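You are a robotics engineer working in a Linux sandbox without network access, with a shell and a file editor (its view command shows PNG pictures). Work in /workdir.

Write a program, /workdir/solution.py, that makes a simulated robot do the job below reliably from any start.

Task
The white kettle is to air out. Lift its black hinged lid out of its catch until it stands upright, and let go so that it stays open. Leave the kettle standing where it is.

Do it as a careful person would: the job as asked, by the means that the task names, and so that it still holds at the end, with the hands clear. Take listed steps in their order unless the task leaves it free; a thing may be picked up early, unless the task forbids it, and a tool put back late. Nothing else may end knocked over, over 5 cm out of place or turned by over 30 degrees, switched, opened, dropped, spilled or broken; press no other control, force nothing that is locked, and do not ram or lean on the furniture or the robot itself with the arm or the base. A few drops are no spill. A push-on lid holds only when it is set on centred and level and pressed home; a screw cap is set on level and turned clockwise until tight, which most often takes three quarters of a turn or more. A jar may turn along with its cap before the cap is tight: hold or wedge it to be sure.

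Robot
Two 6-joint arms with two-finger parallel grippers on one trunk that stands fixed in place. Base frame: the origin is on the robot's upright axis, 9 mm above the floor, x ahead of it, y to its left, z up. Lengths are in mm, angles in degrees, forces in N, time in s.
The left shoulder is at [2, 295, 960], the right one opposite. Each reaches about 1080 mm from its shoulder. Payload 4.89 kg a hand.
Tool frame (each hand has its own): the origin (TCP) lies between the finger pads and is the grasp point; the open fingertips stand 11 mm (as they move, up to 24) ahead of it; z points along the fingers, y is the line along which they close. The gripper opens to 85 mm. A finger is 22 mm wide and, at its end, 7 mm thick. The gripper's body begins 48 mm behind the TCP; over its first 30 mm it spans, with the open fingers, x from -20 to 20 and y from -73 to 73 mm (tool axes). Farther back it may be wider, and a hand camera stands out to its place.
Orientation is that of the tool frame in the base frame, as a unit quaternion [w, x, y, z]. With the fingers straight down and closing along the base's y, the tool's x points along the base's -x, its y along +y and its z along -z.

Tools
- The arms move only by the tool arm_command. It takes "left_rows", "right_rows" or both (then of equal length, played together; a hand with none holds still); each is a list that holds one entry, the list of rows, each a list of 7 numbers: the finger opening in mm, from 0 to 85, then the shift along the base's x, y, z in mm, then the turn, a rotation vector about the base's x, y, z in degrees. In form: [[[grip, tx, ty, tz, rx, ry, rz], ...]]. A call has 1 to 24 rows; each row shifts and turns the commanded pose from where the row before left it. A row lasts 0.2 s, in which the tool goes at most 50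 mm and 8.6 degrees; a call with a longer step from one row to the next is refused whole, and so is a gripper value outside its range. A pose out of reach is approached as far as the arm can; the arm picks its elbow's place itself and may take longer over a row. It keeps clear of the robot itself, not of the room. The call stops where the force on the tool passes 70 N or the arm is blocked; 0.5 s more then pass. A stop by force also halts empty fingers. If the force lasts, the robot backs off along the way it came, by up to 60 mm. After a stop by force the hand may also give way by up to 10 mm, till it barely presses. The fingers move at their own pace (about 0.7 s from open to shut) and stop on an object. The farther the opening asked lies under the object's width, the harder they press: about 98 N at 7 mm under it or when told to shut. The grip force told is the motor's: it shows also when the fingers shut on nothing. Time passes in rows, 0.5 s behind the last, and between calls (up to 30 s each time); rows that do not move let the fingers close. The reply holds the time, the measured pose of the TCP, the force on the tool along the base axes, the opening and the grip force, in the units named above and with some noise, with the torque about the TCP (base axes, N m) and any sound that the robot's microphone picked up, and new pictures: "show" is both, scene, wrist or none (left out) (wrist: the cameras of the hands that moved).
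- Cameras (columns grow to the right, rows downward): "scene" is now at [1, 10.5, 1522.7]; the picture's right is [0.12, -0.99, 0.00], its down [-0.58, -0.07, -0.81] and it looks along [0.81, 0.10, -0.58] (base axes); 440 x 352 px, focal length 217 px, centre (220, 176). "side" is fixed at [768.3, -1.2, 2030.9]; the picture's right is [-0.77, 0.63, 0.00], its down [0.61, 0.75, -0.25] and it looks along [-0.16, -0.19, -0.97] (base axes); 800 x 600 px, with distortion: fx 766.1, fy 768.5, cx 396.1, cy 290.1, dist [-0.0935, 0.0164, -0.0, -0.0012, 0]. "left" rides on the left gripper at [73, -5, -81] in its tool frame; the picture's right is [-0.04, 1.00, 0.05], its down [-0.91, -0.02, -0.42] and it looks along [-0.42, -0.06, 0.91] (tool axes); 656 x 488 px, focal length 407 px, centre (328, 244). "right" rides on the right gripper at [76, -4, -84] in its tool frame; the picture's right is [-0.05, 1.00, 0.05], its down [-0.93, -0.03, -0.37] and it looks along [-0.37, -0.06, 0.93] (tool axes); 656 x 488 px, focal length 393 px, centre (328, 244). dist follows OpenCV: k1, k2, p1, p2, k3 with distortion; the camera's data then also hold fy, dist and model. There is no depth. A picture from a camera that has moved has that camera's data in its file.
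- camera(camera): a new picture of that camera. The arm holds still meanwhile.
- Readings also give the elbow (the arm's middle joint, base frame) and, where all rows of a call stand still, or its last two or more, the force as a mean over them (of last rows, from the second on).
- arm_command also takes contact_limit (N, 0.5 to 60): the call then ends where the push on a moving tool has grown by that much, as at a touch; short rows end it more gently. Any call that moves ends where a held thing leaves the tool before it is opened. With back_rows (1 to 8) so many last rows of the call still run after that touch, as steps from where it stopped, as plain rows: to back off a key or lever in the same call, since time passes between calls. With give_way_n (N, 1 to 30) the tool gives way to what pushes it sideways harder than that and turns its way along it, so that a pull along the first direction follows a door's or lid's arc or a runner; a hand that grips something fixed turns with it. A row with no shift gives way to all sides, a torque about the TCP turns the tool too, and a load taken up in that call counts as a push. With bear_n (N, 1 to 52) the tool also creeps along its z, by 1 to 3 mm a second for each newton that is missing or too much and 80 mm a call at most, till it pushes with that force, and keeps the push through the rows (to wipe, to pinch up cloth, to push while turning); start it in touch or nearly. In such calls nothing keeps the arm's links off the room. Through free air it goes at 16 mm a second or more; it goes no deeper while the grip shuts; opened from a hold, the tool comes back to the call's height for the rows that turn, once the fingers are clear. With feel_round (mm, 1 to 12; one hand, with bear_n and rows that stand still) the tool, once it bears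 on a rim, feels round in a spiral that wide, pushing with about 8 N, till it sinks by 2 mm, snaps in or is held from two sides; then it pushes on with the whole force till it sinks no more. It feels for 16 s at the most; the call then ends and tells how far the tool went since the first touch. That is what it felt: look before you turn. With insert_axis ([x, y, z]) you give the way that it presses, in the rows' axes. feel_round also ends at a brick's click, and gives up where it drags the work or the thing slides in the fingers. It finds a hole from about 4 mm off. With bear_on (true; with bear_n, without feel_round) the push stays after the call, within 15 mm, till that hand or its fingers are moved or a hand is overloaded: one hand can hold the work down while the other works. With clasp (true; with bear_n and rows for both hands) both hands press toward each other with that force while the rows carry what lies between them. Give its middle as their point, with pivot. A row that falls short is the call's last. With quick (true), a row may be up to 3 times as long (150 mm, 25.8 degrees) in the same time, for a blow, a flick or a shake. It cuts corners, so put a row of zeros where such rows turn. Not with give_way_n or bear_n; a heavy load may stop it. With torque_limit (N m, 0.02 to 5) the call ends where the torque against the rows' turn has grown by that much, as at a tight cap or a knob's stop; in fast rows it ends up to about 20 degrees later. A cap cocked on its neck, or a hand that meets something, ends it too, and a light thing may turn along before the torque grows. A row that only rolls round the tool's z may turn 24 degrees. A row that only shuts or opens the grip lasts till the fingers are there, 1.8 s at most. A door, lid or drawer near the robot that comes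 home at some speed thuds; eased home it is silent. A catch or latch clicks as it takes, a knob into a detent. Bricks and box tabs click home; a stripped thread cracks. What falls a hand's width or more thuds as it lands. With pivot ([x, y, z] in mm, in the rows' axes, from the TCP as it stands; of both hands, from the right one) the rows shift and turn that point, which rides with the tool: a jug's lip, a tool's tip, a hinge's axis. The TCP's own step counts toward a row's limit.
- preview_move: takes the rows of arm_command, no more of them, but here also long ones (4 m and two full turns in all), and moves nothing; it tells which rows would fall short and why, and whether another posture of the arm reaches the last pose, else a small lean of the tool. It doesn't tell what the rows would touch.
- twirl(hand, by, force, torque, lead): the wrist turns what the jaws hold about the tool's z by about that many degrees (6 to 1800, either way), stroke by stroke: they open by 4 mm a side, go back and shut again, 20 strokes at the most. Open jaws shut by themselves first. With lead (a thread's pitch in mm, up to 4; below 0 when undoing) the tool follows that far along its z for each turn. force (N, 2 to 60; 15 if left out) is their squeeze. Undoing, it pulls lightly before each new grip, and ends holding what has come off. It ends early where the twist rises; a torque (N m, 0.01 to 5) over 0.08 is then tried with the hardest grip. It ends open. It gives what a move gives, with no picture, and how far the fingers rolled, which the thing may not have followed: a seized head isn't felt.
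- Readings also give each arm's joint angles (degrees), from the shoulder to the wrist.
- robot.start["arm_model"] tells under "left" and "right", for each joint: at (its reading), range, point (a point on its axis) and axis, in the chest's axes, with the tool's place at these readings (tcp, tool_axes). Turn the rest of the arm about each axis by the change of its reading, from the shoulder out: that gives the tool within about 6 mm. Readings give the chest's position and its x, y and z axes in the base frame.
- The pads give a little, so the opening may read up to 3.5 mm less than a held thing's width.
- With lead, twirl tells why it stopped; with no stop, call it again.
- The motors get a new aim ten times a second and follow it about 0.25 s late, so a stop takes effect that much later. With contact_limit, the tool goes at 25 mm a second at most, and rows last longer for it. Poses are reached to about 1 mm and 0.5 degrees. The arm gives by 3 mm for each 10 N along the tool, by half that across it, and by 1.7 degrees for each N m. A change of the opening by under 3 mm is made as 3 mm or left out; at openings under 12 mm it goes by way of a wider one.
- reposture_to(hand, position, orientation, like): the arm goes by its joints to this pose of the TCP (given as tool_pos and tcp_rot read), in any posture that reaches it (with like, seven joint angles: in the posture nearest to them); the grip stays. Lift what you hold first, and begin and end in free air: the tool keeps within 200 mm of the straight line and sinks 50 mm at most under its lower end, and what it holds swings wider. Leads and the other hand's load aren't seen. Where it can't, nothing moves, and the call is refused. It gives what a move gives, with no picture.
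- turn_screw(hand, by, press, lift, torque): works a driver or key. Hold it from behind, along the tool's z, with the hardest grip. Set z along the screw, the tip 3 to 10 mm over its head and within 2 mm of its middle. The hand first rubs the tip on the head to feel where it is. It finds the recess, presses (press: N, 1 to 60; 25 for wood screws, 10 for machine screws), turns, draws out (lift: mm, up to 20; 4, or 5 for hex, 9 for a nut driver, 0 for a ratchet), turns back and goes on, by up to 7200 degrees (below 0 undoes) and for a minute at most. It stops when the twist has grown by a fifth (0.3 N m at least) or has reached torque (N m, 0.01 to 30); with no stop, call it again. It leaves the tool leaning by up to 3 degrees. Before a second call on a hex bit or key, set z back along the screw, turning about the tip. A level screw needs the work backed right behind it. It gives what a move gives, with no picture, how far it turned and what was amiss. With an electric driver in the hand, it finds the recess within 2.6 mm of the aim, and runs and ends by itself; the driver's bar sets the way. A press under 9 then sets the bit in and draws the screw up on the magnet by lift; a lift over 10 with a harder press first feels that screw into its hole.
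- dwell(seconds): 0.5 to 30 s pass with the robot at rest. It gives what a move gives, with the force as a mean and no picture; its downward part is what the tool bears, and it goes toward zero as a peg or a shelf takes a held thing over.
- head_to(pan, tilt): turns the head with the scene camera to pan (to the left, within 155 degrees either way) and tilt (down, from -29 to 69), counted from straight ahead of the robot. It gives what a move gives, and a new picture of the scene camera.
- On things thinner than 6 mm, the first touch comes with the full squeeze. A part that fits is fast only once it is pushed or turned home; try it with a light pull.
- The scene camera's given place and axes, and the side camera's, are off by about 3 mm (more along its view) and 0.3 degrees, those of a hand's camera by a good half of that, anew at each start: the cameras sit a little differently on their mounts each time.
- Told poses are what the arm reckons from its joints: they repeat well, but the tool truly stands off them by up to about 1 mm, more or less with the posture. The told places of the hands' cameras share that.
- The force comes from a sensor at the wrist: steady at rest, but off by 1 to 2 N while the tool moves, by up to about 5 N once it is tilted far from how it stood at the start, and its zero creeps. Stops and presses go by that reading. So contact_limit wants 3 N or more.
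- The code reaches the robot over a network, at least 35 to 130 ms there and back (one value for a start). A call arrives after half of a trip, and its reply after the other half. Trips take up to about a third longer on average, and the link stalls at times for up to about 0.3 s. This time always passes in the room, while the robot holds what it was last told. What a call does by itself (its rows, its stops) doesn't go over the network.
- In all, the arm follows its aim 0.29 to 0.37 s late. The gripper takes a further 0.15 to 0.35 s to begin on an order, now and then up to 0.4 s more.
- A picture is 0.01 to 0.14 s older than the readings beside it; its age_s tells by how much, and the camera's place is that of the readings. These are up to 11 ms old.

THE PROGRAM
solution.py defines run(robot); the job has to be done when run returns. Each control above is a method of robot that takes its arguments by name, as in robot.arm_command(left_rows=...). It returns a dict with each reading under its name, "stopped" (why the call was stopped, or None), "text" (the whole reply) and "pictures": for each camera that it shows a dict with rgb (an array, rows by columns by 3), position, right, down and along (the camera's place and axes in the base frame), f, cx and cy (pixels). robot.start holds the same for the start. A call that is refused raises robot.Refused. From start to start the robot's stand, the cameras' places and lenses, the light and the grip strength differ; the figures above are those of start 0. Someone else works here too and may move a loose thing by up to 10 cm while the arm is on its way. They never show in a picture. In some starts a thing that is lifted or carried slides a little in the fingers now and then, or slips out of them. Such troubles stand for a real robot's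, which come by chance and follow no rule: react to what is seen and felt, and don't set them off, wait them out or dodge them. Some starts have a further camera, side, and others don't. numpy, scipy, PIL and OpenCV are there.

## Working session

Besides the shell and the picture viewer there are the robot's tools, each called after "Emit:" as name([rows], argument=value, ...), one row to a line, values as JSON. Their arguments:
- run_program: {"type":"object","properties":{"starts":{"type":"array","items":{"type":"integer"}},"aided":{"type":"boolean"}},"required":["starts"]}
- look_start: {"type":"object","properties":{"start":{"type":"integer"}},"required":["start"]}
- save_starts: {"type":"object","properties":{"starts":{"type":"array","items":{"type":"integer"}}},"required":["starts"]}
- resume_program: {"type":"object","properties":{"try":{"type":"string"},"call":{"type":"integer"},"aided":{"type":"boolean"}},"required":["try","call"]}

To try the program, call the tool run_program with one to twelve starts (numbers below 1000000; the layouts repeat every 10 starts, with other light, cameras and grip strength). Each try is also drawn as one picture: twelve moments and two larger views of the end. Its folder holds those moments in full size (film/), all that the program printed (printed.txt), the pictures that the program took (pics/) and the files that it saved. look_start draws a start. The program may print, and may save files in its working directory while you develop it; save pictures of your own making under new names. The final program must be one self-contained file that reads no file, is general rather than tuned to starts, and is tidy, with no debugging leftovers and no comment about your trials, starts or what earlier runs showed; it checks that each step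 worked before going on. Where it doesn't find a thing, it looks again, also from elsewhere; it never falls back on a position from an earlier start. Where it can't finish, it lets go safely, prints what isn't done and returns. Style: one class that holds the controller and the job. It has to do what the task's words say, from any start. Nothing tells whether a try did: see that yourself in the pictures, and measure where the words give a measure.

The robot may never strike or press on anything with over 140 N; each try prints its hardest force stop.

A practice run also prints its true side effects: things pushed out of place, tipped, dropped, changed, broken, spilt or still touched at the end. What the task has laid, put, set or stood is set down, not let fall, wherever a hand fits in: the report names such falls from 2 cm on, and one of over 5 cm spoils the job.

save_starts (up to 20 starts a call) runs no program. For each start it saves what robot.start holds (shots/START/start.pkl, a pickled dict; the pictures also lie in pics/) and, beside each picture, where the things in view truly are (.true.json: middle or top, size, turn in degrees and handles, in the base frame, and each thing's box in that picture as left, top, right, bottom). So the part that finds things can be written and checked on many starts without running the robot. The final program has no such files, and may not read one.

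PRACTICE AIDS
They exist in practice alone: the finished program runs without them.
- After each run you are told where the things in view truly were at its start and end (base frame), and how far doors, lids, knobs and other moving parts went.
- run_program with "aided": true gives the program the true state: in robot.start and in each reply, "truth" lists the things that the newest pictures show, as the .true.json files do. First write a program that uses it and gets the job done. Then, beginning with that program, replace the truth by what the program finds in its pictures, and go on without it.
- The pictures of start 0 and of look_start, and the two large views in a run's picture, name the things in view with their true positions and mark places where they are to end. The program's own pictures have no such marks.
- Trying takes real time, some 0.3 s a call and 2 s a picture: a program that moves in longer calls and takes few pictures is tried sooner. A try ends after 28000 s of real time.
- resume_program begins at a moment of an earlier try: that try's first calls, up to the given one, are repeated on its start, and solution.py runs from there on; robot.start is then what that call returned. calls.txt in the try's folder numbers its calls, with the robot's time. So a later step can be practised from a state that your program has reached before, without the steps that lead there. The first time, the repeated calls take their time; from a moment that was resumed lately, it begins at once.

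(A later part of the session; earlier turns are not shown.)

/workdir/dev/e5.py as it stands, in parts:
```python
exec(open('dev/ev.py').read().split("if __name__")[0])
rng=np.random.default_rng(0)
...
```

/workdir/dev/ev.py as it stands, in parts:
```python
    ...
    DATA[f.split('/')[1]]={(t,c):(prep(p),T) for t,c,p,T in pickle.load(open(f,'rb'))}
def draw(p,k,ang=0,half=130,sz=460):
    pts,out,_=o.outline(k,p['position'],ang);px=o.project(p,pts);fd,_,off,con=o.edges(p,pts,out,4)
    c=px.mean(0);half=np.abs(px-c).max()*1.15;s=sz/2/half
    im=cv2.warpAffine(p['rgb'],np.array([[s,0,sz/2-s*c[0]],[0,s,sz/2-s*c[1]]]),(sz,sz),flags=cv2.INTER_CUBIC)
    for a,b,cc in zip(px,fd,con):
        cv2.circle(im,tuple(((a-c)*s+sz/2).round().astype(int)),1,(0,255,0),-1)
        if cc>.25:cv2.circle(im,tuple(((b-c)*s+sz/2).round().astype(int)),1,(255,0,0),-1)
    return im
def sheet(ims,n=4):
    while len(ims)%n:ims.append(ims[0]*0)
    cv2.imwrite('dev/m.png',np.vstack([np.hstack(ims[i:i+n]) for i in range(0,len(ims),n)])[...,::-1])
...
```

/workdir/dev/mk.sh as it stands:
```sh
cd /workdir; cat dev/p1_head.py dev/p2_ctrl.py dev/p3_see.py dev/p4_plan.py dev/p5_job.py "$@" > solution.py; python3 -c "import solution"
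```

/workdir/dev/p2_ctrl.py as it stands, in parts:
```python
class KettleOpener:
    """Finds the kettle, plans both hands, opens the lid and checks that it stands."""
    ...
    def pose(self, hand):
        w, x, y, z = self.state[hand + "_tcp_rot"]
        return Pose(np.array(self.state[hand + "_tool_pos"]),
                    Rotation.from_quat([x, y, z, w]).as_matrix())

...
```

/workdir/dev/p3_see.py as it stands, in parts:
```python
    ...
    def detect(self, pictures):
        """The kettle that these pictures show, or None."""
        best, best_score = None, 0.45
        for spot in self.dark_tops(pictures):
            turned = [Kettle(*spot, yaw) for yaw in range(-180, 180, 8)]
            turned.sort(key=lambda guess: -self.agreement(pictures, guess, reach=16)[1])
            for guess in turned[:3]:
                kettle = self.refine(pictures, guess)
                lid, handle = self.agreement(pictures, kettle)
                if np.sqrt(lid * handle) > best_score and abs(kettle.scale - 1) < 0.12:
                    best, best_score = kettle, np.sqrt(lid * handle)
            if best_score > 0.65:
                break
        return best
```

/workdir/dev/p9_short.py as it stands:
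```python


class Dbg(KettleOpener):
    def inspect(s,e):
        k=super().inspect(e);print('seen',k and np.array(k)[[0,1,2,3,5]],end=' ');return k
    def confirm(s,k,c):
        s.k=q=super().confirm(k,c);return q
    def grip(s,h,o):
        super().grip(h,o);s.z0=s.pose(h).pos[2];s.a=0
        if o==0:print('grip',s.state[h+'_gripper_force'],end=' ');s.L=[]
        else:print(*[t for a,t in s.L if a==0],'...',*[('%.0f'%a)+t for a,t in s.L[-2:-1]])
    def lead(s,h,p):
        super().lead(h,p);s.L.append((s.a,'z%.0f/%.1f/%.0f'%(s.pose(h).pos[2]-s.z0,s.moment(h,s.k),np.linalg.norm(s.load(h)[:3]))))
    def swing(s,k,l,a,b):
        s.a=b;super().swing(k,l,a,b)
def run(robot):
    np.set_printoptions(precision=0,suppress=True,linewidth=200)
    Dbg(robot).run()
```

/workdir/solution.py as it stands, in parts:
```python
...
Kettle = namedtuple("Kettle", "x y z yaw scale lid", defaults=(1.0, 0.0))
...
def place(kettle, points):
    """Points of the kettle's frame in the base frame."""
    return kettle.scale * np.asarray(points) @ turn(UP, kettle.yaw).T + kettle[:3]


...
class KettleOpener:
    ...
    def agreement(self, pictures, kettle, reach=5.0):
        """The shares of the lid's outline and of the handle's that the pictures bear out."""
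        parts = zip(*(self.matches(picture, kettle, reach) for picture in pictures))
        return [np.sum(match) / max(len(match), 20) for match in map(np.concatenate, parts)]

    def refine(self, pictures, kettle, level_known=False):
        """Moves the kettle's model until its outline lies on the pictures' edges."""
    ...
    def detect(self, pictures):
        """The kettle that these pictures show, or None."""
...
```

Emit:
run_program(starts=[30,31,32,33,34,35,36,37,38,39,43,47])

```text
start 30: the program ran to its end; ended at 111 s after 64 calls; force stops 0; side effects: none; picture: runs/016_start30/film.png
truly, at the start (base frame, mm): kettle lid middle [893.0, -104.0, 1105.0], turned to -0.0 degrees (shut 0.0, open 82.0)
truly, at the end (base frame, mm): kettle lid middle [859.0, -139.0, 1163.0], turned to 81.9 degrees (shut 0.0, open 82.0); kettle middle [874.0, -123.0, 1004.0], turned -135.0 degrees; kettle switch middle [788.0, -72.0, 928.0], turned to 0.0 degrees (shut 0.0, open 14.0); mug middle [1144.0, -98.0, 1454.0], turned -83.0 degrees; sponge middle [923.0, -325.0, 923.0]; mug middle [1141.0, -265.0, 1454.0], turned -89.0 degrees
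truly, parts that move: kettle lid turns from 0 (shut) to 82 (open) degrees: -0 at the start, -0 to 82 on the way, 81.9 at the end; kettle switch turns from 0 (shut) to 14 (open) degrees: -0 at the start, -0 to -0 on the way, 0 at the end; dishwasher program dial turns from 0 (shut) to 240 (open) degrees: 0 at the start, 0 to 0 on the way, 0 at the end
seen [ 895.  -99. 1106.  -44.    0.] grip 67.7 z-0/1.3/9 z-0/2.2/13 z-0/2.4/20 z11/0.2/19 z15/0.2/11 ... 84z41/1.5/6
seen [ 896.  -98. 1107.  -44.   82.] Done: the lid stands open and the hands are clear.

start 31: the program ran to its end; ended at 101 s after 58 calls; force stops 0; side effects: none; picture: runs/016_start31/film.png
truly, at the start (base frame, mm): kettle lid middle [913.0, 4.0, 1107.0], turned to -0.0 degrees (shut 0.0, open 82.0)
truly, at the end (base frame, mm): kettle lid middle [921.0, -45.0, 1165.0], turned to 81.8 degrees (shut 0.0, open 82.0); kettle middle [918.0, -23.0, 1007.0], turned -82.0 degrees; kettle switch middle [826.0, -61.0, 931.0], turned to 0.0 degrees (shut 0.0, open 14.0); mug middle [1176.0, -59.0, 1457.0], turned -111.0 degrees
truly, parts that move: kettle lid turns from 0 (shut) to 82 (open) degrees: -0 at the start, -0 to 82 on the way, 81.8 at the end; kettle switch turns from 0 (shut) to 14 (open) degrees: -0 at the start, -0 to -0 on the way, 0 at the end; dishwasher program dial turns from 0 (shut) to 240 (open) degrees: 0 at the start, 0 to 0 on the way, 0 at the end
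seen [ 913.    9. 1107.    8.    0.] grip 89.5 z4/0.1/7 z6/0.2/7 z8/0.1/8 z12/0.2/6 ... 84z47/1.2/5
seen [ 912.    9. 1108.   11.   82.] Done: the lid stands open and the hands are clear.

start 32: the program ran to its end; ended at 109 s after 62 calls; force stops 0; side effects: none; picture: runs/016_start32/film.png
truly, at the start (base frame, mm): kettle lid middle [840.0, -112.0, 1109.0], turned to -0.0 degrees (shut 0.0, open 82.0)
truly, at the end (base frame, mm): kettle lid middle [837.0, -162.0, 1167.0], turned to 81.9 degrees (shut 0.0, open 82.0); kettle middle [839.0, -140.0, 1008.0], turned -95.0 degrees; kettle switch middle [740.0, -156.0, 932.0], turned to 0.0 degrees (shut 0.0, open 14.0); mug middle [1114.0, -123.0, 1458.0], turned -46.0 degrees; sponge middle [882.0, -326.0, 927.0]
truly, parts that move: kettle lid turns from 0 (shut) to 82 (open) degrees: -0 at the start, -0 to 82 on the way, 81.9 at the end; kettle switch turns from 0 (shut) to 14 (open) degrees: -0 at the start, -0 to -0 on the way, 0 at the end; dishwasher program dial turns from 0 (shut) to 240 (open) degrees: 0 at the start, 0 to 0 on the way, 0 at the end; dishwasher power button slides from 0 (shut) to 2 (open) mm: -0 at the start, -0 to -0 on the way, -0 at the end
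seen [ 840. -107. 1112.   -5.    0.] grip 98.0 z-0/1.1/7 z0/2.1/16 z1/2.9/28 z1/3.1/35 z19/0.4/15 z26/0.1/7 ... 80z47/0.5/9
seen [ 842. -110. 1112.   -5.   82.] Done: the lid stands open and the hands are clear.

start 33: the program ran to its end; ended at 112 s after 61 calls; force stops 0; side effects: none; picture: runs/016_start33/film.png
truly, at the start (base frame, mm): kettle lid middle [942.0, -44.0, 1106.0], turned to -0.0 degrees (shut 0.0, open 82.0)
truly, at the end (base frame, mm): kettle lid middle [913.0, -84.0, 1164.0], turned to 81.9 degrees (shut 0.0, open 82.0); kettle middle [926.0, -66.0, 1005.0], turned -126.0 degrees; kettle switch middle [833.0, -29.0, 930.0], turned to 0.0 degrees (shut 0.0, open 14.0); mug middle [1142.0, -188.0, 1456.0], turned -149.0 degrees; mug middle [1184.0, -27.0, 1456.0], turned -60.0 degrees
truly, parts that move: kettle lid turns from 0 (shut) to 82 (open) degrees: -0 at the start, -0 to 82 on the way, 81.9 at the end; kettle switch turns from 0 (shut) to 14 (open) degrees: -0 at the start, -0 to -0 on the way, 0 at the end; dishwasher program dial turns from 0 (shut) to 240 (open) degrees: 0 at the start, 0 to 0 on the way, 0 at the end
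seen [ 944.  -41. 1104.  -36.    0.] grip 74.3 z4/0.1/5 z5/0.1/8 z7/0.1/8 z9/0.1/12 z14/0.1/5 ... 82z40/1.0/3
seen [ 946.  -40. 1104.  -36.   82.] Done: the lid stands open and the hands are clear.

start 34: the program ran to its end; ended at 111 s after 60 calls; force stops 0; side effects: none; picture: runs/016_start34/film.png
truly, at the start (base frame, mm): kettle lid middle [912.0, 84.0, 1117.0], turned to -0.0 degrees (shut 0.0, open 82.0)
truly, at the end (base frame, mm): kettle lid middle [896.0, 36.0, 1174.0], turned to 81.9 degrees (shut 0.0, open 82.0); kettle middle [902.0, 56.0, 1016.0], turned -108.0 degrees; kettle switch middle [803.0, 64.0, 940.0], turned to 0.0 degrees (shut 0.0, open 14.0); mug middle [1144.0, 81.0, 1466.0], turned -69.0 degrees
truly, parts that move: kettle lid turns from 0 (shut) to 82 (open) degrees: -0 at the start, -0 to 82 on the way, 81.9 at the end; kettle switch turns from 0 (shut) to 14 (open) degrees: -0 at the start, -0 to -0 on the way, 0 at the end; dishwasher program dial turns from 0 (shut) to 240 (open) degrees: 0 at the start, 0 to 0 on the way, 0 at the end
seen [ 911.   87. 1119.  -18.    0.] grip 61.4 z3/0.0/6 z5/0.0/7 z7/0.0/8 z9/-0.0/11 z15/0.1/8 ... 84z43/1.3/11
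seen [ 911.   85. 1118.  -19.   82.] Done: the lid stands open and the hands are clear.

start 35: the program ran to its end; ended at 101 s after 60 calls; force stops 0; side effects: none; picture: runs/016_start35/film.png
truly, at the start (base frame, mm): kettle lid middle [898.0, 42.0, 1115.0], turned to -0.0 degrees (shut 0.0, open 82.0)
truly, at the end (base frame, mm): kettle lid middle [874.0, -1.0, 1173.0], turned to 81.9 degrees (shut 0.0, open 82.0); kettle middle [884.0, 18.0, 1014.0], turned -119.0 degrees; kettle switch middle [788.0, 44.0, 938.0], turned to 0.0 degrees (shut 0.0, open 14.0); sponge middle [935.0, -201.0, 933.0]
truly, parts that move: kettle lid turns from 0 (shut) to 82 (open) degrees: -0 at the start, -0 to 82 on the way, 81.9 at the end; kettle switch turns from 0 (shut) to 14 (open) degrees: -0 at the start, -0 to -0 on the way, 0 at the end; dishwasher program dial turns from 0 (shut) to 240 (open) degrees: 0 at the start, 0 to 0 on the way, 0 at the end
seen [ 896.   46. 1120.  -29.    0.] grip 36.1 z0/0.6/6 z6/0.0/7 z11/0.1/7 z14/0.1/7 ... 84z39/0.4/6
seen [ 897.   44. 1120.  -30.   82.] Done: the lid stands open and the hands are clear.

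start 36: the program ran to its end; ended at 119 s after 63 calls; force stops 0; side effects: none; picture: runs/016_start36/film.png
truly, at the start (base frame, mm): kettle lid middle [923.0, 11.0, 1121.0], turned to -0.0 degrees (shut 0.0, open 82.0)
truly, at the end (base frame, mm): kettle lid middle [954.0, -28.0, 1179.0], turned to 81.9 degrees (shut 0.0, open 82.0); kettle middle [940.0, -11.0, 1021.0], turned -53.0 degrees; kettle switch middle [878.0, -88.0, 945.0], turned to 0.0 degrees (shut 0.0, open 14.0); mug middle [1166.0, -41.0, 1471.0], turned -78.0 degrees
truly, parts that move: kettle lid turns from 0 (shut) to 82 (open) degrees: -0 at the start, -0 to 82 on the way, 81.9 at the end; kettle switch turns from 0 (shut) to 14 (open) degrees: -0 at the start, -0 to -0 on the way, 0 at the end; dishwasher program dial turns from 0 (shut) to 240 (open) degrees: 0 at the start, 0 to 0 on the way, 0 at the end
seen [ 921.   14. 1122.   36.    0.] grip 29.1 z3/-0.2/5 z5/0.0/7 z9/0.0/8 z13/0.1/7 ... 86z46/0.3/4
seen [ 919.   15. 1127.   39.   82.] Done: the lid stands open and the hands are clear.

start 37: the program ran to its end; ended at 107 s after 61 calls; force stops 0; side effects: none; picture: runs/016_start37/film.png
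truly, at the start (base frame, mm): kettle lid middle [872.0, 112.0, 1115.0], turned to -0.0 degrees (shut 0.0, open 82.0)
truly, at the end (base frame, mm): kettle lid middle [840.0, 75.0, 1172.0], turned to 81.9 degrees (shut 0.0, open 82.0); kettle middle [853.0, 92.0, 1014.0], turned -129.0 degrees; kettle switch middle [763.0, 134.0, 938.0], turned to 0.0 degrees (shut 0.0, open 14.0); mug middle [1107.0, 78.0, 1464.0], turned -121.0 degrees
truly, parts that move: kettle lid turns from 0 (shut) to 82 (open) degrees: -0 at the start, -0 to 82 on the way, 81.9 at the end; kettle switch turns from 0 (shut) to 14 (open) degrees: -0 at the start, -0 to -0 on the way, 0 at the end; dishwasher program dial turns from 0 (shut) to 240 (open) degrees: 0 at the start, 0 to 0 on the way, 0 at the end
seen [ 876.  115. 1115.  -38.    0.] grip 67.2 z4/0.1/5 z5/0.1/7 z7/0.1/10 z11/-0.0/14 z16/0.1/7 ... 84z40/1.1/4
seen [ 874.  115. 1117.  -39.   82.] Done: the lid stands open and the hands are clear.

start 38: the program ran to its end; ended at 120 s after 69 calls; force stops 0; side effects: none; picture: runs/016_start38/film.png
truly, at the start (base frame, mm): kettle lid middle [912.0, 18.0, 1112.0], turned to -0.0 degrees (shut 0.0, open 82.0)
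truly, at the end (base frame, mm): kettle lid middle [935.0, -26.0, 1169.0], turned to 81.9 degrees (shut 0.0, open 82.0); kettle middle [925.0, -7.0, 1011.0], turned -63.0 degrees; kettle switch middle [850.0, -72.0, 935.0], turned to 0.0 degrees (shut 0.0, open 14.0); mug middle [1163.0, 74.0, 1461.0], turned -55.0 degrees
truly, parts that move: kettle lid turns from 0 (shut) to 82 (open) degrees: -0 at the start, -0 to 82 on the way, 81.9 at the end; kettle switch turns from 0 (shut) to 14 (open) degrees: -0 at the start, -0 to -0 on the way, 0 at the end; dishwasher program dial turns from 0 (shut) to 240 (open) degrees: 0 at the start, 0 to 0 on the way, 0 at the end
seen [ 912.   16. 1106.   30.    0.] Let go, because the kettle isn't where it was.
seen [ 909.   22. 1115.   26.    0.] grip 68.1 z4/0.1/4 z6/0.1/6 z8/0.1/8 z12/0.1/4 ... 84z49/0.9/8
seen [ 908.   21. 1113.   28.   82.] Done: the lid stands open and the hands are clear.

start 39: the program ran to its end; ended at 108 s after 61 calls; force stops 0; side effects: none; picture: runs/016_start39/film.png
truly, at the start (base frame, mm): kettle lid middle [904.0, 82.0, 1107.0], turned to -0.0 degrees (shut 0.0, open 82.0)
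truly, at the end (base frame, mm): kettle lid middle [899.0, 32.0, 1165.0], turned to 81.8 degrees (shut 0.0, open 82.0); kettle middle [901.0, 54.0, 1006.0], turned -96.0 degrees; kettle switch middle [802.0, 39.0, 930.0], turned to 0.0 degrees (shut 0.0, open 14.0); mug middle [1155.0, -7.0, 1456.0], turned -113.0 degrees; mug middle [1147.0, 173.0, 1456.0], turned -132.0 degrees; sponge middle [962.0, -150.0, 925.0]
truly, parts that move: kettle lid turns from 0 (shut) to 82 (open) degrees: -0 at the start, -0 to 82 on the way, 81.8 at the end; kettle switch turns from 0 (shut) to 14 (open) degrees: -0 at the start, -0 to -0 on the way, 0 at the end; dishwasher program dial turns from 0 (shut) to 240 (open) degrees: 0 at the start, 0 to 0 on the way, 0 at the end
seen [ 909.   86. 1104.   -5.    0.] grip 81.2 z3/-0.0/6 z5/0.0/6 z7/0.0/8 z10/0.0/11 z15/0.1/7 ... 84z44/1.6/6
seen [ 908.   83. 1103.   -5.   82.] Done: the lid stands open and the hands are clear.

start 43: the program ran to its end; ended at 106 s after 59 calls; force stops 0; side effects: none; picture: runs/016_start43/film.png
truly, at the start (base frame, mm): kettle lid middle [942.0, -44.0, 1106.0], turned to -0.0 degrees (shut 0.0, open 82.0)
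truly, at the end (base frame, mm): kettle lid middle [912.0, -84.0, 1164.0], turned to 81.8 degrees (shut 0.0, open 82.0); kettle middle [925.0, -66.0, 1005.0], turned -126.0 degrees; kettle switch middle [833.0, -29.0, 930.0], turned to 0.0 degrees (shut 0.0, open 14.0); mug middle [1143.0, -188.0, 1456.0], turned -149.0 degrees; mug middle [1184.0, -27.0, 1456.0], turned -60.0 degrees; hand towel middle [1158.0, 122.0, 1523.0], its own corners [[1049.0, 170.0, 1352.0], [1273.0, 91.0, 1345.0], [1266.0, 93.0, 1373.0], [1043.0, 166.0, 1388.0]], 8% lying open
truly, parts that move: kettle lid turns from 0 (shut) to 82 (open) degrees: -0 at the start, -0 to 82 on the way, 81.8 at the end; kettle switch turns from 0 (shut) to 14 (open) degrees: -0 at the start, -0 to -0 on the way, 0 at the end; dishwasher program dial turns from 0 (shut) to 240 (open) degrees: 0 at the start, 0 to 0 on the way, 0 at the end
seen [ 941.  -41. 1108.  -35.    0.] grip 89.9 z3/0.0/1 z5/0.0/5 z8/0.0/11 z12/0.2/4 ... 82z41/1.0/5
seen [ 943.  -40. 1106.  -36.   82.] Done: the lid stands open and the hands are clear.

start 47: the program ran to its end; ended at 105 s after 62 calls; force stops 0; side effects: none; picture: runs/016_start47/film.png
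truly, at the start (base frame, mm): kettle lid middle [872.0, 113.0, 1115.0], turned to -0.0 degrees (shut 0.0, open 82.0)
truly, at the end (base frame, mm): kettle lid middle [842.0, 74.0, 1172.0], turned to 81.9 degrees (shut 0.0, open 82.0); kettle middle [855.0, 91.0, 1014.0], turned -128.0 degrees; kettle switch middle [764.0, 132.0, 938.0], turned to 0.0 degrees (shut 0.0, open 14.0); mug middle [1107.0, 78.0, 1464.0], turned -121.0 degrees
truly, parts that move: kettle lid turns from 0 (shut) to 82 (open) degrees: -0 at the start, -0 to 82 on the way, 81.9 at the end; kettle switch turns from 0 (shut) to 14 (open) degrees: -0 at the start, -0 to -0 on the way, 0 at the end; dishwasher program dial turns from 0 (shut) to 240 (open) degrees: 0 at the start, 0 to 0 on the way, 0 at the end
seen [ 876.  118. 1114.  -38.    0.] grip 40.3 z3/-0.1/9 z4/0.0/9 z6/0.1/10 z9/-0.0/11 z13/0.0/8 ... 86z40/1.2/7
seen [ 875.  118. 1116.  -38.   82.] Done: the lid stands open and the hands are clear.
```

```bash
cd /workdir; cat > dev/p9_weak.py <<'E'
ATTEMPTS=2
class Weak(Dbg):
    def grip(s,h,o):
        if o:return super().grip(h,o)
        KettleOpener.grip(s,h,22.2);s.z0=s.pose(h).pos[2];s.a=0;s.L=[];print('grip',s.state[h+'_gripper_force'],s.state[h+'_grip_width'],end=' ')
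def run(robot):
    np.set_printoptions(precision=0,suppress=True,linewidth=200)
    Weak(robot).run()
E
sh dev/mk.sh dev/p9_short.py dev/p9_weak.py; ls runs/016_start38/pics; cat runs/016_start38/pics/$(ls runs/016_start38/pics | grep json | tail -1)
```

```text
000_left.json
000_left.png
000_right.json
000_right.png
000_scene.json
000_scene.png
000_side.json
000_side.png
009_right.json
009_right.png
010_left.json
010_left.png
016_right.json
016_right.png
017_left.json
017_left.png
020_right.json
020_right.png
028_right.json
028_right.png
029_left.json
029_left.png
031_right.json
031_right.png
041_right.json
041_right.png
087_right.json
087_right.png
088_left.json
088_left.png
{"position": [718.2, 250.6, 1382.8], "right": [-0.2367, -0.8166, 0.5264], "down": [-0.8492, -0.0894, -0.5205], "along": [0.4721, -0.5702, -0.6723], "f": 426.5, "cx": 328.0, "cy": 244.0, "age_s": 0.04}
```

Emit:
run_program(starts=[32,13,30])

```text
start 32: the program ran to its end; ended at 170 s after 98 calls; force stops 0; side effects: none; picture: runs/017_start32/film.png
truly, at the start (base frame, mm): kettle lid middle [840.0, -112.0, 1109.0], turned to -0.0 degrees (shut 0.0, open 82.0)
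truly, at the end (base frame, mm): kettle lid middle [843.0, -112.0, 1109.0], turned to -0.0 degrees (shut 0.0, open 82.0); kettle middle [840.0, -140.0, 1008.0], turned -93.0 degrees; kettle switch middle [743.0, -158.0, 932.0], turned to 0.0 degrees (shut 0.0, open 14.0); mug middle [1114.0, -123.0, 1458.0], turned -46.0 degrees; sponge middle [882.0, -326.0, 927.0]
truly, parts that move: kettle lid turns from 0 (shut) to 82 (open) degrees: -0 at the start, -0 to 0.1 on the way, -0 at the end; kettle switch turns from 0 (shut) to 14 (open) degrees: -0 at the start, -0 to -0 on the way, 0 at the end; dishwasher program dial turns from 0 (shut) to 240 (open) degrees: 0 at the start, 0 to 0 on the way, 0 at the end; dishwasher power button slides from 0 (shut) to 2 (open) mm: -0 at the start, -0 to -0 on the way, -0 at the end; kitchen scale tare button slides from 0 (shut) to 2 (open) mm: -0 at the start, -0 to -0 on the way, -0 at the end
seen [ 840. -107. 1112.   -5.    0.] grip 9.2 23.4 z0/0.4/5 z1/0.8/11 ... 0z0/0.4/5
Let go, because the lift was cut short (stopped in row 3 (right hand): the held thing left the tool; the commanded pose is now the measured one).
seen [ 841. -107. 1112.   -4.    0.] grip 8.3 23.4 z5/0.0/4 z5/0.1/6 z14/0.4/7 z12/-0.2/2 ... 96z46/-0.0/2
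seen [ 843. -107. 1112.   -3.    0.] Not done: the lid isn't seen standing open; it is still down after 2 attempts.

start 13: the program ran to its end; ended at 146 s after 83 calls; force stops 0; side effects: none; picture: runs/017_start13/film.png
truly, at the start (base frame, mm): kettle lid middle [942.0, -44.0, 1106.0], turned to -0.0 degrees (shut 0.0, open 82.0)
truly, at the end (base frame, mm): kettle lid middle [941.0, -46.0, 1106.0], turned to -0.0 degrees (shut 0.0, open 82.0); kettle middle [924.0, -68.0, 1005.0], turned -126.0 degrees; kettle switch middle [831.0, -31.0, 930.0], turned to 0.0 degrees (shut 0.0, open 14.0); mug middle [1143.0, -188.0, 1456.0], turned -149.0 degrees; mug middle [1184.0, -27.0, 1456.0], turned -60.0 degrees
truly, parts that move: kettle lid turns from 0 (shut) to 82 (open) degrees: -0 at the start, -0 to 0.1 on the way, -0 at the end; kettle switch turns from 0 (shut) to 14 (open) degrees: -0 at the start, -0 to -0 on the way, 0 at the end; dishwasher program dial turns from 0 (shut) to 240 (open) degrees: 0 at the start, 0 to 0 on the way, 0 at the end
seen [ 941.  -43. 1109.  -36.    0.] grip 19.3 23.5 z0/0.5/7 z1/0.9/11 z1/1.2/15 z4/1.4/18 z20/1.5/17 ... 0z4/1.4/18
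Let go, because the catch didn't yield.
seen [ 940.  -44. 1110.  -35.    0.] grip 19.7 23.5 z-0/0.5/7 z0/0.9/11 z2/1.2/17 ... 0z0/0.9/11
Let go, because the hold was stopped.
seen [ 939.  -45. 1109.  -35.    0.] Not done: the lid isn't seen standing open; it is still down after 2 attempts.

start 30: the program ran to its end; ended at 157 s after 86 calls; force stops 0; side effects: none; picture: runs/017_start30/film.png
truly, at the start (base frame, mm): kettle lid middle [893.0, -104.0, 1105.0], turned to -0.0 degrees (shut 0.0, open 82.0)
truly, at the end (base frame, mm): kettle lid middle [895.0, -104.0, 1105.0], turned to -0.0 degrees (shut 0.0, open 82.0); kettle middle [875.0, -124.0, 1004.0], turned -133.0 degrees; kettle switch middle [788.0, -75.0, 928.0], turned to 0.0 degrees (shut 0.0, open 14.0); mug middle [1144.0, -98.0, 1454.0], turned -83.0 degrees; sponge middle [923.0, -325.0, 923.0]; mug middle [1141.0, -265.0, 1454.0], turned -89.0 degrees
truly, parts that move: kettle lid turns from 0 (shut) to 82 (open) degrees: -0 at the start, -0 to 0.1 on the way, -0 at the end; kettle switch turns from 0 (shut) to 14 (open) degrees: -0 at the start, -0 to -0 on the way, 0 at the end; dishwasher program dial turns from 0 (shut) to 240 (open) degrees: 0 at the start, 0 to 0 on the way, 0 at the end
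seen [ 895.  -99. 1106.  -44.    0.] grip 16.8 23.7 z0/0.7/7 z0/1.1/11 z1/1.8/24 z1/2.6/34 ... 0z1/1.8/24
Let go, because the lift was cut short (stopped in row 3 (right hand): the held thing left the tool; the commanded pose is now the measured one).
seen [ 896.  -99. 1106.  -43.    0.] grip 16.9 23.7 z0/0.5/7 z0/1.0/11 z1/1.4/16 z1/2.4/32 ... 0z1/1.4/16
Let go, because the lift was cut short (stopped in row 3 (right hand): the held thing left the tool; the commanded pose is now the measured one).
seen [ 896.  -99. 1106.  -43.    0.] Not done: the lid isn't seen standing open; it is still down after 2 attempts.
```

```bash
cd /workdir; cat > dev/e6.py <<'E'
import sys,glob,json,re,time;sys.path[:0]=['.']
from solution import *
from multiprocessing import Pool
np.set_printoptions(precision=2,suppress=True,linewidth=200)
o=KettleOpener.__new__(KettleOpener)
L=[(893,-104,1105,-44.6),(913,4,1107,7.4),(840,-112,1109,-5),(942,-44,1106,-36),(912,84,1117,-18.6),(898,42,1115,-29.4),(923,11,1121,36),(872,113,1115,-38.8),(912,18,1112,26),(904,82,1107,-6)]
def load(f):
    p={k:np.array(v) for k,v in json.load(open(f[:-4]+'.json')).items()};p['rgb']=cv2.imread(f)[...,::-1].copy()
    p['grey']=cv2.GaussianBlur(p['rgb'].astype(np.float32).mean(2),(0,0),.7);return p
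def truth(n):
    k=Kettle(*L[n%10]);return Kettle(*place(k,[0,2,0]),k.yaw)
def pairs(d):
    R=sorted(glob.glob(d+'/pics/*_right.png'))[1:];out=[]
    for r in R:
        l=d+'/pics/%03d_left.png'%(int(r.split('/')[-1][:3])+1)
        if glob.glob(l):out.append((r,l))
    return out
def f(d):
    n=int(d.split('start')[1]);t=truth(n);P=pairs(d);s=d[5:];rows=[]
    for pr in P[:2]:
        p=[load(x) for x in pr];k=o.detect(p)
        if not k:s+=' NONE';rows.append([99]*7);continue
        e=np.array(k)-t;rows.append(np.r_[e[:4],o.agreement(p,k),o.agreement(p,o.refine(p,k._replace(lid=82.)))[0]])
    p=[load(x) for x in P[-1]];seen=o.detect(p)
    up=[o.agreement(p,o.refine(p,g._replace(lid=82.)))[0] if g else 0 for g in(seen,k)]
    return s,np.r_[rows[0],rows[1],up]
if __name__=='__main__':
    D={d.split('start')[1]:d for d in sorted(glob.glob('runs/0*')) if d[5:8]>='011' and d[5:8] not in('014','017')}
    with Pool(2) as P:R=P.map(f,list(D.values()))
    for s,r in R:print('%-12s'%s,*['%5.1f'%v if i%7<4 and i<14 else '%.2f'%v for i,v in enumerate(r)])
    A=np.array([r for _,r in R]);print(A.mean(0),A.std(0),A.min(0),A.max(0),sep='\n')
E
time OMP_NUM_THREADS=1 python3 dev/e6.py
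```

```text
011_start1    -1.6  -0.1   1.7   0.8 0.81 0.86 0.16  -2.0   1.6   3.3   0.4 0.84 0.87 0.21 0.65 0.63
015_start13   -3.2  -1.6   3.4   0.4 0.71 0.91 0.21  -2.7  -1.9   3.0   0.4 0.85 0.91 0.16 0.71 0.71
011_start20    0.7  -1.3  -3.7   1.5 0.70 0.68 0.16   2.4   0.3  -2.6   0.4 0.76 0.57 0.25 0.69 0.68
011_start25   -2.4   2.0   1.8   0.9 0.88 0.85 0.18  -0.7   2.7   0.7   0.4 0.95 0.64 0.17 0.70 0.70
011_start26    3.6  -0.6   2.3  -1.4 0.61 0.59 0.24   2.1   0.2  -1.2   0.2 0.71 0.62 0.30 0.77 0.77
011_start28   -0.6   1.3   0.7   0.5 0.75 0.72 0.25  -0.9   2.4  -0.1   0.2 0.91 0.78 0.16 0.80 0.80
012_start0     3.3   0.9  -1.1   0.7 0.82 0.92 0.19   2.2   0.5  -0.1   0.4 0.82 0.83 0.23 0.62 0.63
012_start17   -1.8  -1.8  -1.0   1.2 0.65 0.86 0.24   1.7  -0.1  -0.8   0.4 0.82 0.72 0.20 0.73 0.74
013_start8    -1.4   0.6   1.9   1.2 0.76 0.75 0.27  -1.0   2.4   2.1   0.5 0.91 0.76 0.15 0.82 0.83
013_start7     0.3   1.4  -0.6   0.6 0.85 0.94 0.20   1.1  -0.3  -2.8   0.5 0.84 0.93 0.14 0.70 0.70
015_start4     1.4  -0.9  -0.9   1.3 0.62 0.86 0.19   2.1  -0.2  -2.1   1.2 0.67 0.79 0.17 0.72 0.71
016_start30   -1.6   3.9   2.3   0.7 0.85 0.88 0.13  -0.3   0.4  -5.4   0.3 0.57 0.68 0.71 0.71 0.71
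016_start31   -0.1   2.9   0.3   1.1 0.76 0.73 0.11  -0.0   3.1   0.1   0.4 0.82 0.78 0.23 0.71 0.71
016_start32   -1.6   2.6   3.0   0.7 0.71 0.73 0.13   0.1   2.9   3.2   0.1 0.71 0.79 0.16 0.71 0.70
016_start33   -2.1   2.3  -0.9   1.2 0.60 0.92 0.21   0.5   1.7  -1.9   0.4 0.86 0.81 0.21 0.78 0.78
016_start34   -4.9  -0.8   2.8   1.0 0.76 0.92 0.34  -2.1   1.1   1.9   0.3 0.80 0.86 0.10 0.71 0.71
016_start35   -6.2  -0.2   5.4   0.9 0.79 0.85 0.15  -3.4   2.3   4.9   0.5 0.90 0.69 0.17 0.67 0.67
016_start36    0.2   1.1   1.9  -0.6 0.83 0.75 0.22  -1.0   1.2   1.0   0.4 0.81 0.77 0.29 0.78 0.75
016_start37   -0.7  -1.1   0.5   1.2 0.68 0.88 0.23   2.8   0.6   0.4   0.6 0.80 0.59 0.24 0.76 0.76
016_start38    0.4  -1.7  -7.1   6.9 0.52 0.81 0.19   1.0  -3.8  -6.5   4.1 0.56 0.75 0.23 0.76 0.76
016_start39    3.2   0.6  -5.0   1.5 0.52 0.73 0.22   4.9   2.1  -3.0   1.2 0.64 0.64 0.16 0.71 0.68
016_start43   -3.4   0.6   1.2   1.3 0.65 0.95 0.23  -2.3   1.7   2.0   0.8 0.83 0.91 0.13 0.71 0.71
016_start47    0.4   2.2  -0.4   1.3 0.59 0.90 0.18   3.1   3.7  -1.1   0.8 0.79 0.75 0.20 0.76 0.77
[-0.79  0.53  0.37  1.08  0.71  0.82  0.2   0.32  1.06 -0.22  0.64  0.79  0.76  0.22  0.72  0.72]
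[2.38 1.58 2.74 1.4  0.1  0.09 0.05 2.08 1.68 2.74 0.78 0.1  0.1  0.12 0.05 0.05]
[-6.2  -1.76 -7.09 -1.42  0.52  0.59  0.11 -3.4  -3.82 -6.48  0.07  0.56  0.57  0.1   0.62  0.63]
[3.59 3.89 5.37 6.89 0.88 0.95 0.34 4.9  3.68 4.92 4.06 0.95 0.93 0.71 0.82 0.83]
real	0m36.064s
user	1m0.358s
sys	0m4.678s
```

```bash
cd /workdir; python3 - <<'E'
import sys;sys.path.insert(0,'dev');from sub import *
sub('dev/p3_see.py',('kettle = self.refine(pictures, guess)','kettle = self.refine(pictures, self.refine(pictures, guess))'),('best_score > 0.65','best_score > 0.75'))
E
sh dev/mk.sh; ls runs/016_start30/pics/*.png | xargs -n1 basename | tr '\n' ' '; time OMP_NUM_THREADS=1 python3 dev/e6.py
```

```text
000_left.png 000_right.png 000_scene.png 000_side.png 009_right.png 010_left.png 016_right.png 018_left.png 020_right.png 030_right.png 081_right.png 082_left.png 011_start1    -1.7  -0.1   1.9   0.8 0.82 0.85 0.16  -2.0   1.6   3.2   0.4 0.85 0.87 0.21 0.64 0.63
015_start13   -3.2  -1.6   3.4   0.4 0.71 0.91 0.21  -2.7  -1.9   3.0   0.4 0.85 0.91 0.16 0.71 0.71
011_start20   -1.1  -1.8  -2.9   1.3 0.70 0.73 0.15   2.3   0.2  -3.5   0.6 0.77 0.54 0.25 0.68 0.68
011_start25   -2.4   2.0   1.7   0.9 0.88 0.85 0.18  -0.7   2.7   0.7   0.4 0.95 0.64 0.17 0.70 0.70
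011_start26    3.6  -0.7   2.3  -1.5 0.61 0.59 0.23   2.1   0.2  -1.2   0.2 0.71 0.62 0.29 0.77 0.77
011_start28   -0.6   1.3   0.7   0.5 0.75 0.72 0.25  -0.9   2.4  -0.1   0.2 0.91 0.78 0.16 0.80 0.80
012_start0     3.3   0.9  -1.1   0.7 0.82 0.92 0.19   2.2   0.5  -0.1   0.4 0.82 0.83 0.22 0.62 0.62
012_start17   -1.9  -1.8  -1.0   1.2 0.64 0.87 0.23   1.7  -0.1  -0.8   0.4 0.82 0.73 0.20 0.73 0.73
013_start8    -1.4   0.6   1.9   1.2 0.76 0.75 0.27  -1.0   2.4   2.1   0.5 0.91 0.76 0.15 0.83 0.83
013_start7     0.3   1.4  -0.6   0.6 0.85 0.94 0.20   1.1  -0.3  -2.8   0.5 0.84 0.93 0.14 0.70 0.70
015_start4     1.4  -0.9  -0.9   1.3 0.61 0.86 0.19   2.0  -0.1  -2.2   1.3 0.68 0.79 0.16 0.72 0.71
016_start30   -1.6   3.9   2.3   0.7 0.85 0.88 0.14  -1.2   0.7  -4.4   0.7 0.55 0.70 0.71 0.71 0.71
016_start31   -0.1   2.9   0.4   1.1 0.75 0.74 0.11  -0.0   3.1   0.1   0.4 0.83 0.78 0.23 0.65 0.71
016_start32   -1.7   2.5   3.1   0.7 0.71 0.73 0.13   0.1   2.9   3.2   0.1 0.71 0.79 0.16 0.71 0.70
016_start33   -2.0   2.3  -0.9   1.2 0.61 0.91 0.21   0.6   1.7  -1.9   0.4 0.86 0.81 0.21 0.79 0.78
016_start34   -4.9  -0.8   2.8   1.0 0.76 0.92 0.34  -2.1   1.1   1.9   0.3 0.80 0.86 0.10 0.71 0.71
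016_start35   -6.2  -0.1   5.4   0.9 0.79 0.85 0.14  -3.4   2.3   4.9   0.5 0.90 0.69 0.17 0.67 0.67
016_start36    0.2   1.1   1.9  -0.6 0.83 0.75 0.21  -1.0   1.2   1.0   0.4 0.80 0.77 0.28 0.79 0.76
016_start37   -0.7  -1.1   0.5   1.2 0.68 0.88 0.23   2.8   0.6   0.4   0.6 0.80 0.59 0.24 0.76 0.76
016_start38   -3.8  -0.5   4.7   0.8 0.47 0.73 0.24  -1.8   2.7   3.4   0.3 0.54 0.76 0.19 0.76 0.76
016_start39    3.0   0.8  -4.9   1.6 0.53 0.72 0.21   4.4   2.2  -1.7   1.1 0.61 0.66 0.14 0.70 0.68
016_start43   -3.4   0.6   1.2   1.3 0.65 0.95 0.23  -2.3   1.7   2.0   0.8 0.83 0.91 0.13 0.71 0.71
016_start47    0.4   2.1  -0.4   1.3 0.59 0.90 0.18   3.1   3.7  -1.1   0.8 0.79 0.75 0.20 0.76 0.77
[-1.07  0.55  0.93  0.8   0.71  0.82  0.2   0.14  1.36  0.26  0.5   0.79  0.76  0.21  0.72  0.72]
[2.41 1.56 2.31 0.64 0.11 0.1  0.05 2.09 1.34 2.39 0.26 0.11 0.1  0.12 0.05 0.05]
[-6.21 -1.85 -4.88 -1.47  0.47  0.59  0.11 -3.41 -1.93 -4.38  0.07  0.54  0.54  0.1   0.62  0.62]
[3.59 3.88 5.38 1.55 0.88 0.95 0.34 4.41 3.67 4.91 1.28 0.95 0.93 0.71 0.83 0.83]
real	0m52.725s
user	1m32.720s
sys	0m4.562s
```

```bash
cd /workdir; cat > dev/e7.py <<'E'
exec(open('dev/e6.py').read().split("if __name__")[0])
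src=open('dev/ev.py').read();exec(src[src.index('def draw'):src.index('if __name__')].replace("p['position'],ang","p['position']"))
ims=[]
for d in('runs/016_start38','runs/016_start39','runs/011_start20'):
    for pr in pairs(d)[:2]:
        p=[load(x) for x in pr];k=o.detect(p);ims+=[draw(q,k) for q in p];print([np.array(o.agreement([q],k)) for q in p])
sheet(ims)
E
python3 dev/e7.py
```

```text
[array([0.67, 0.76]), array([0.28, 0.27])]
[array([0.76, 0.8 ]), array([0.32, 0.16])]
[array([0.3, 0.6]), array([0.75, 0.83])]
[array([0.88, 0.8 ]), array([0.34, 0.44])]
[array([0.49, 0.83]), array([0.91, 0.62])]
[array([0.73, 0.67]), array([0.82, 0.41])]
```

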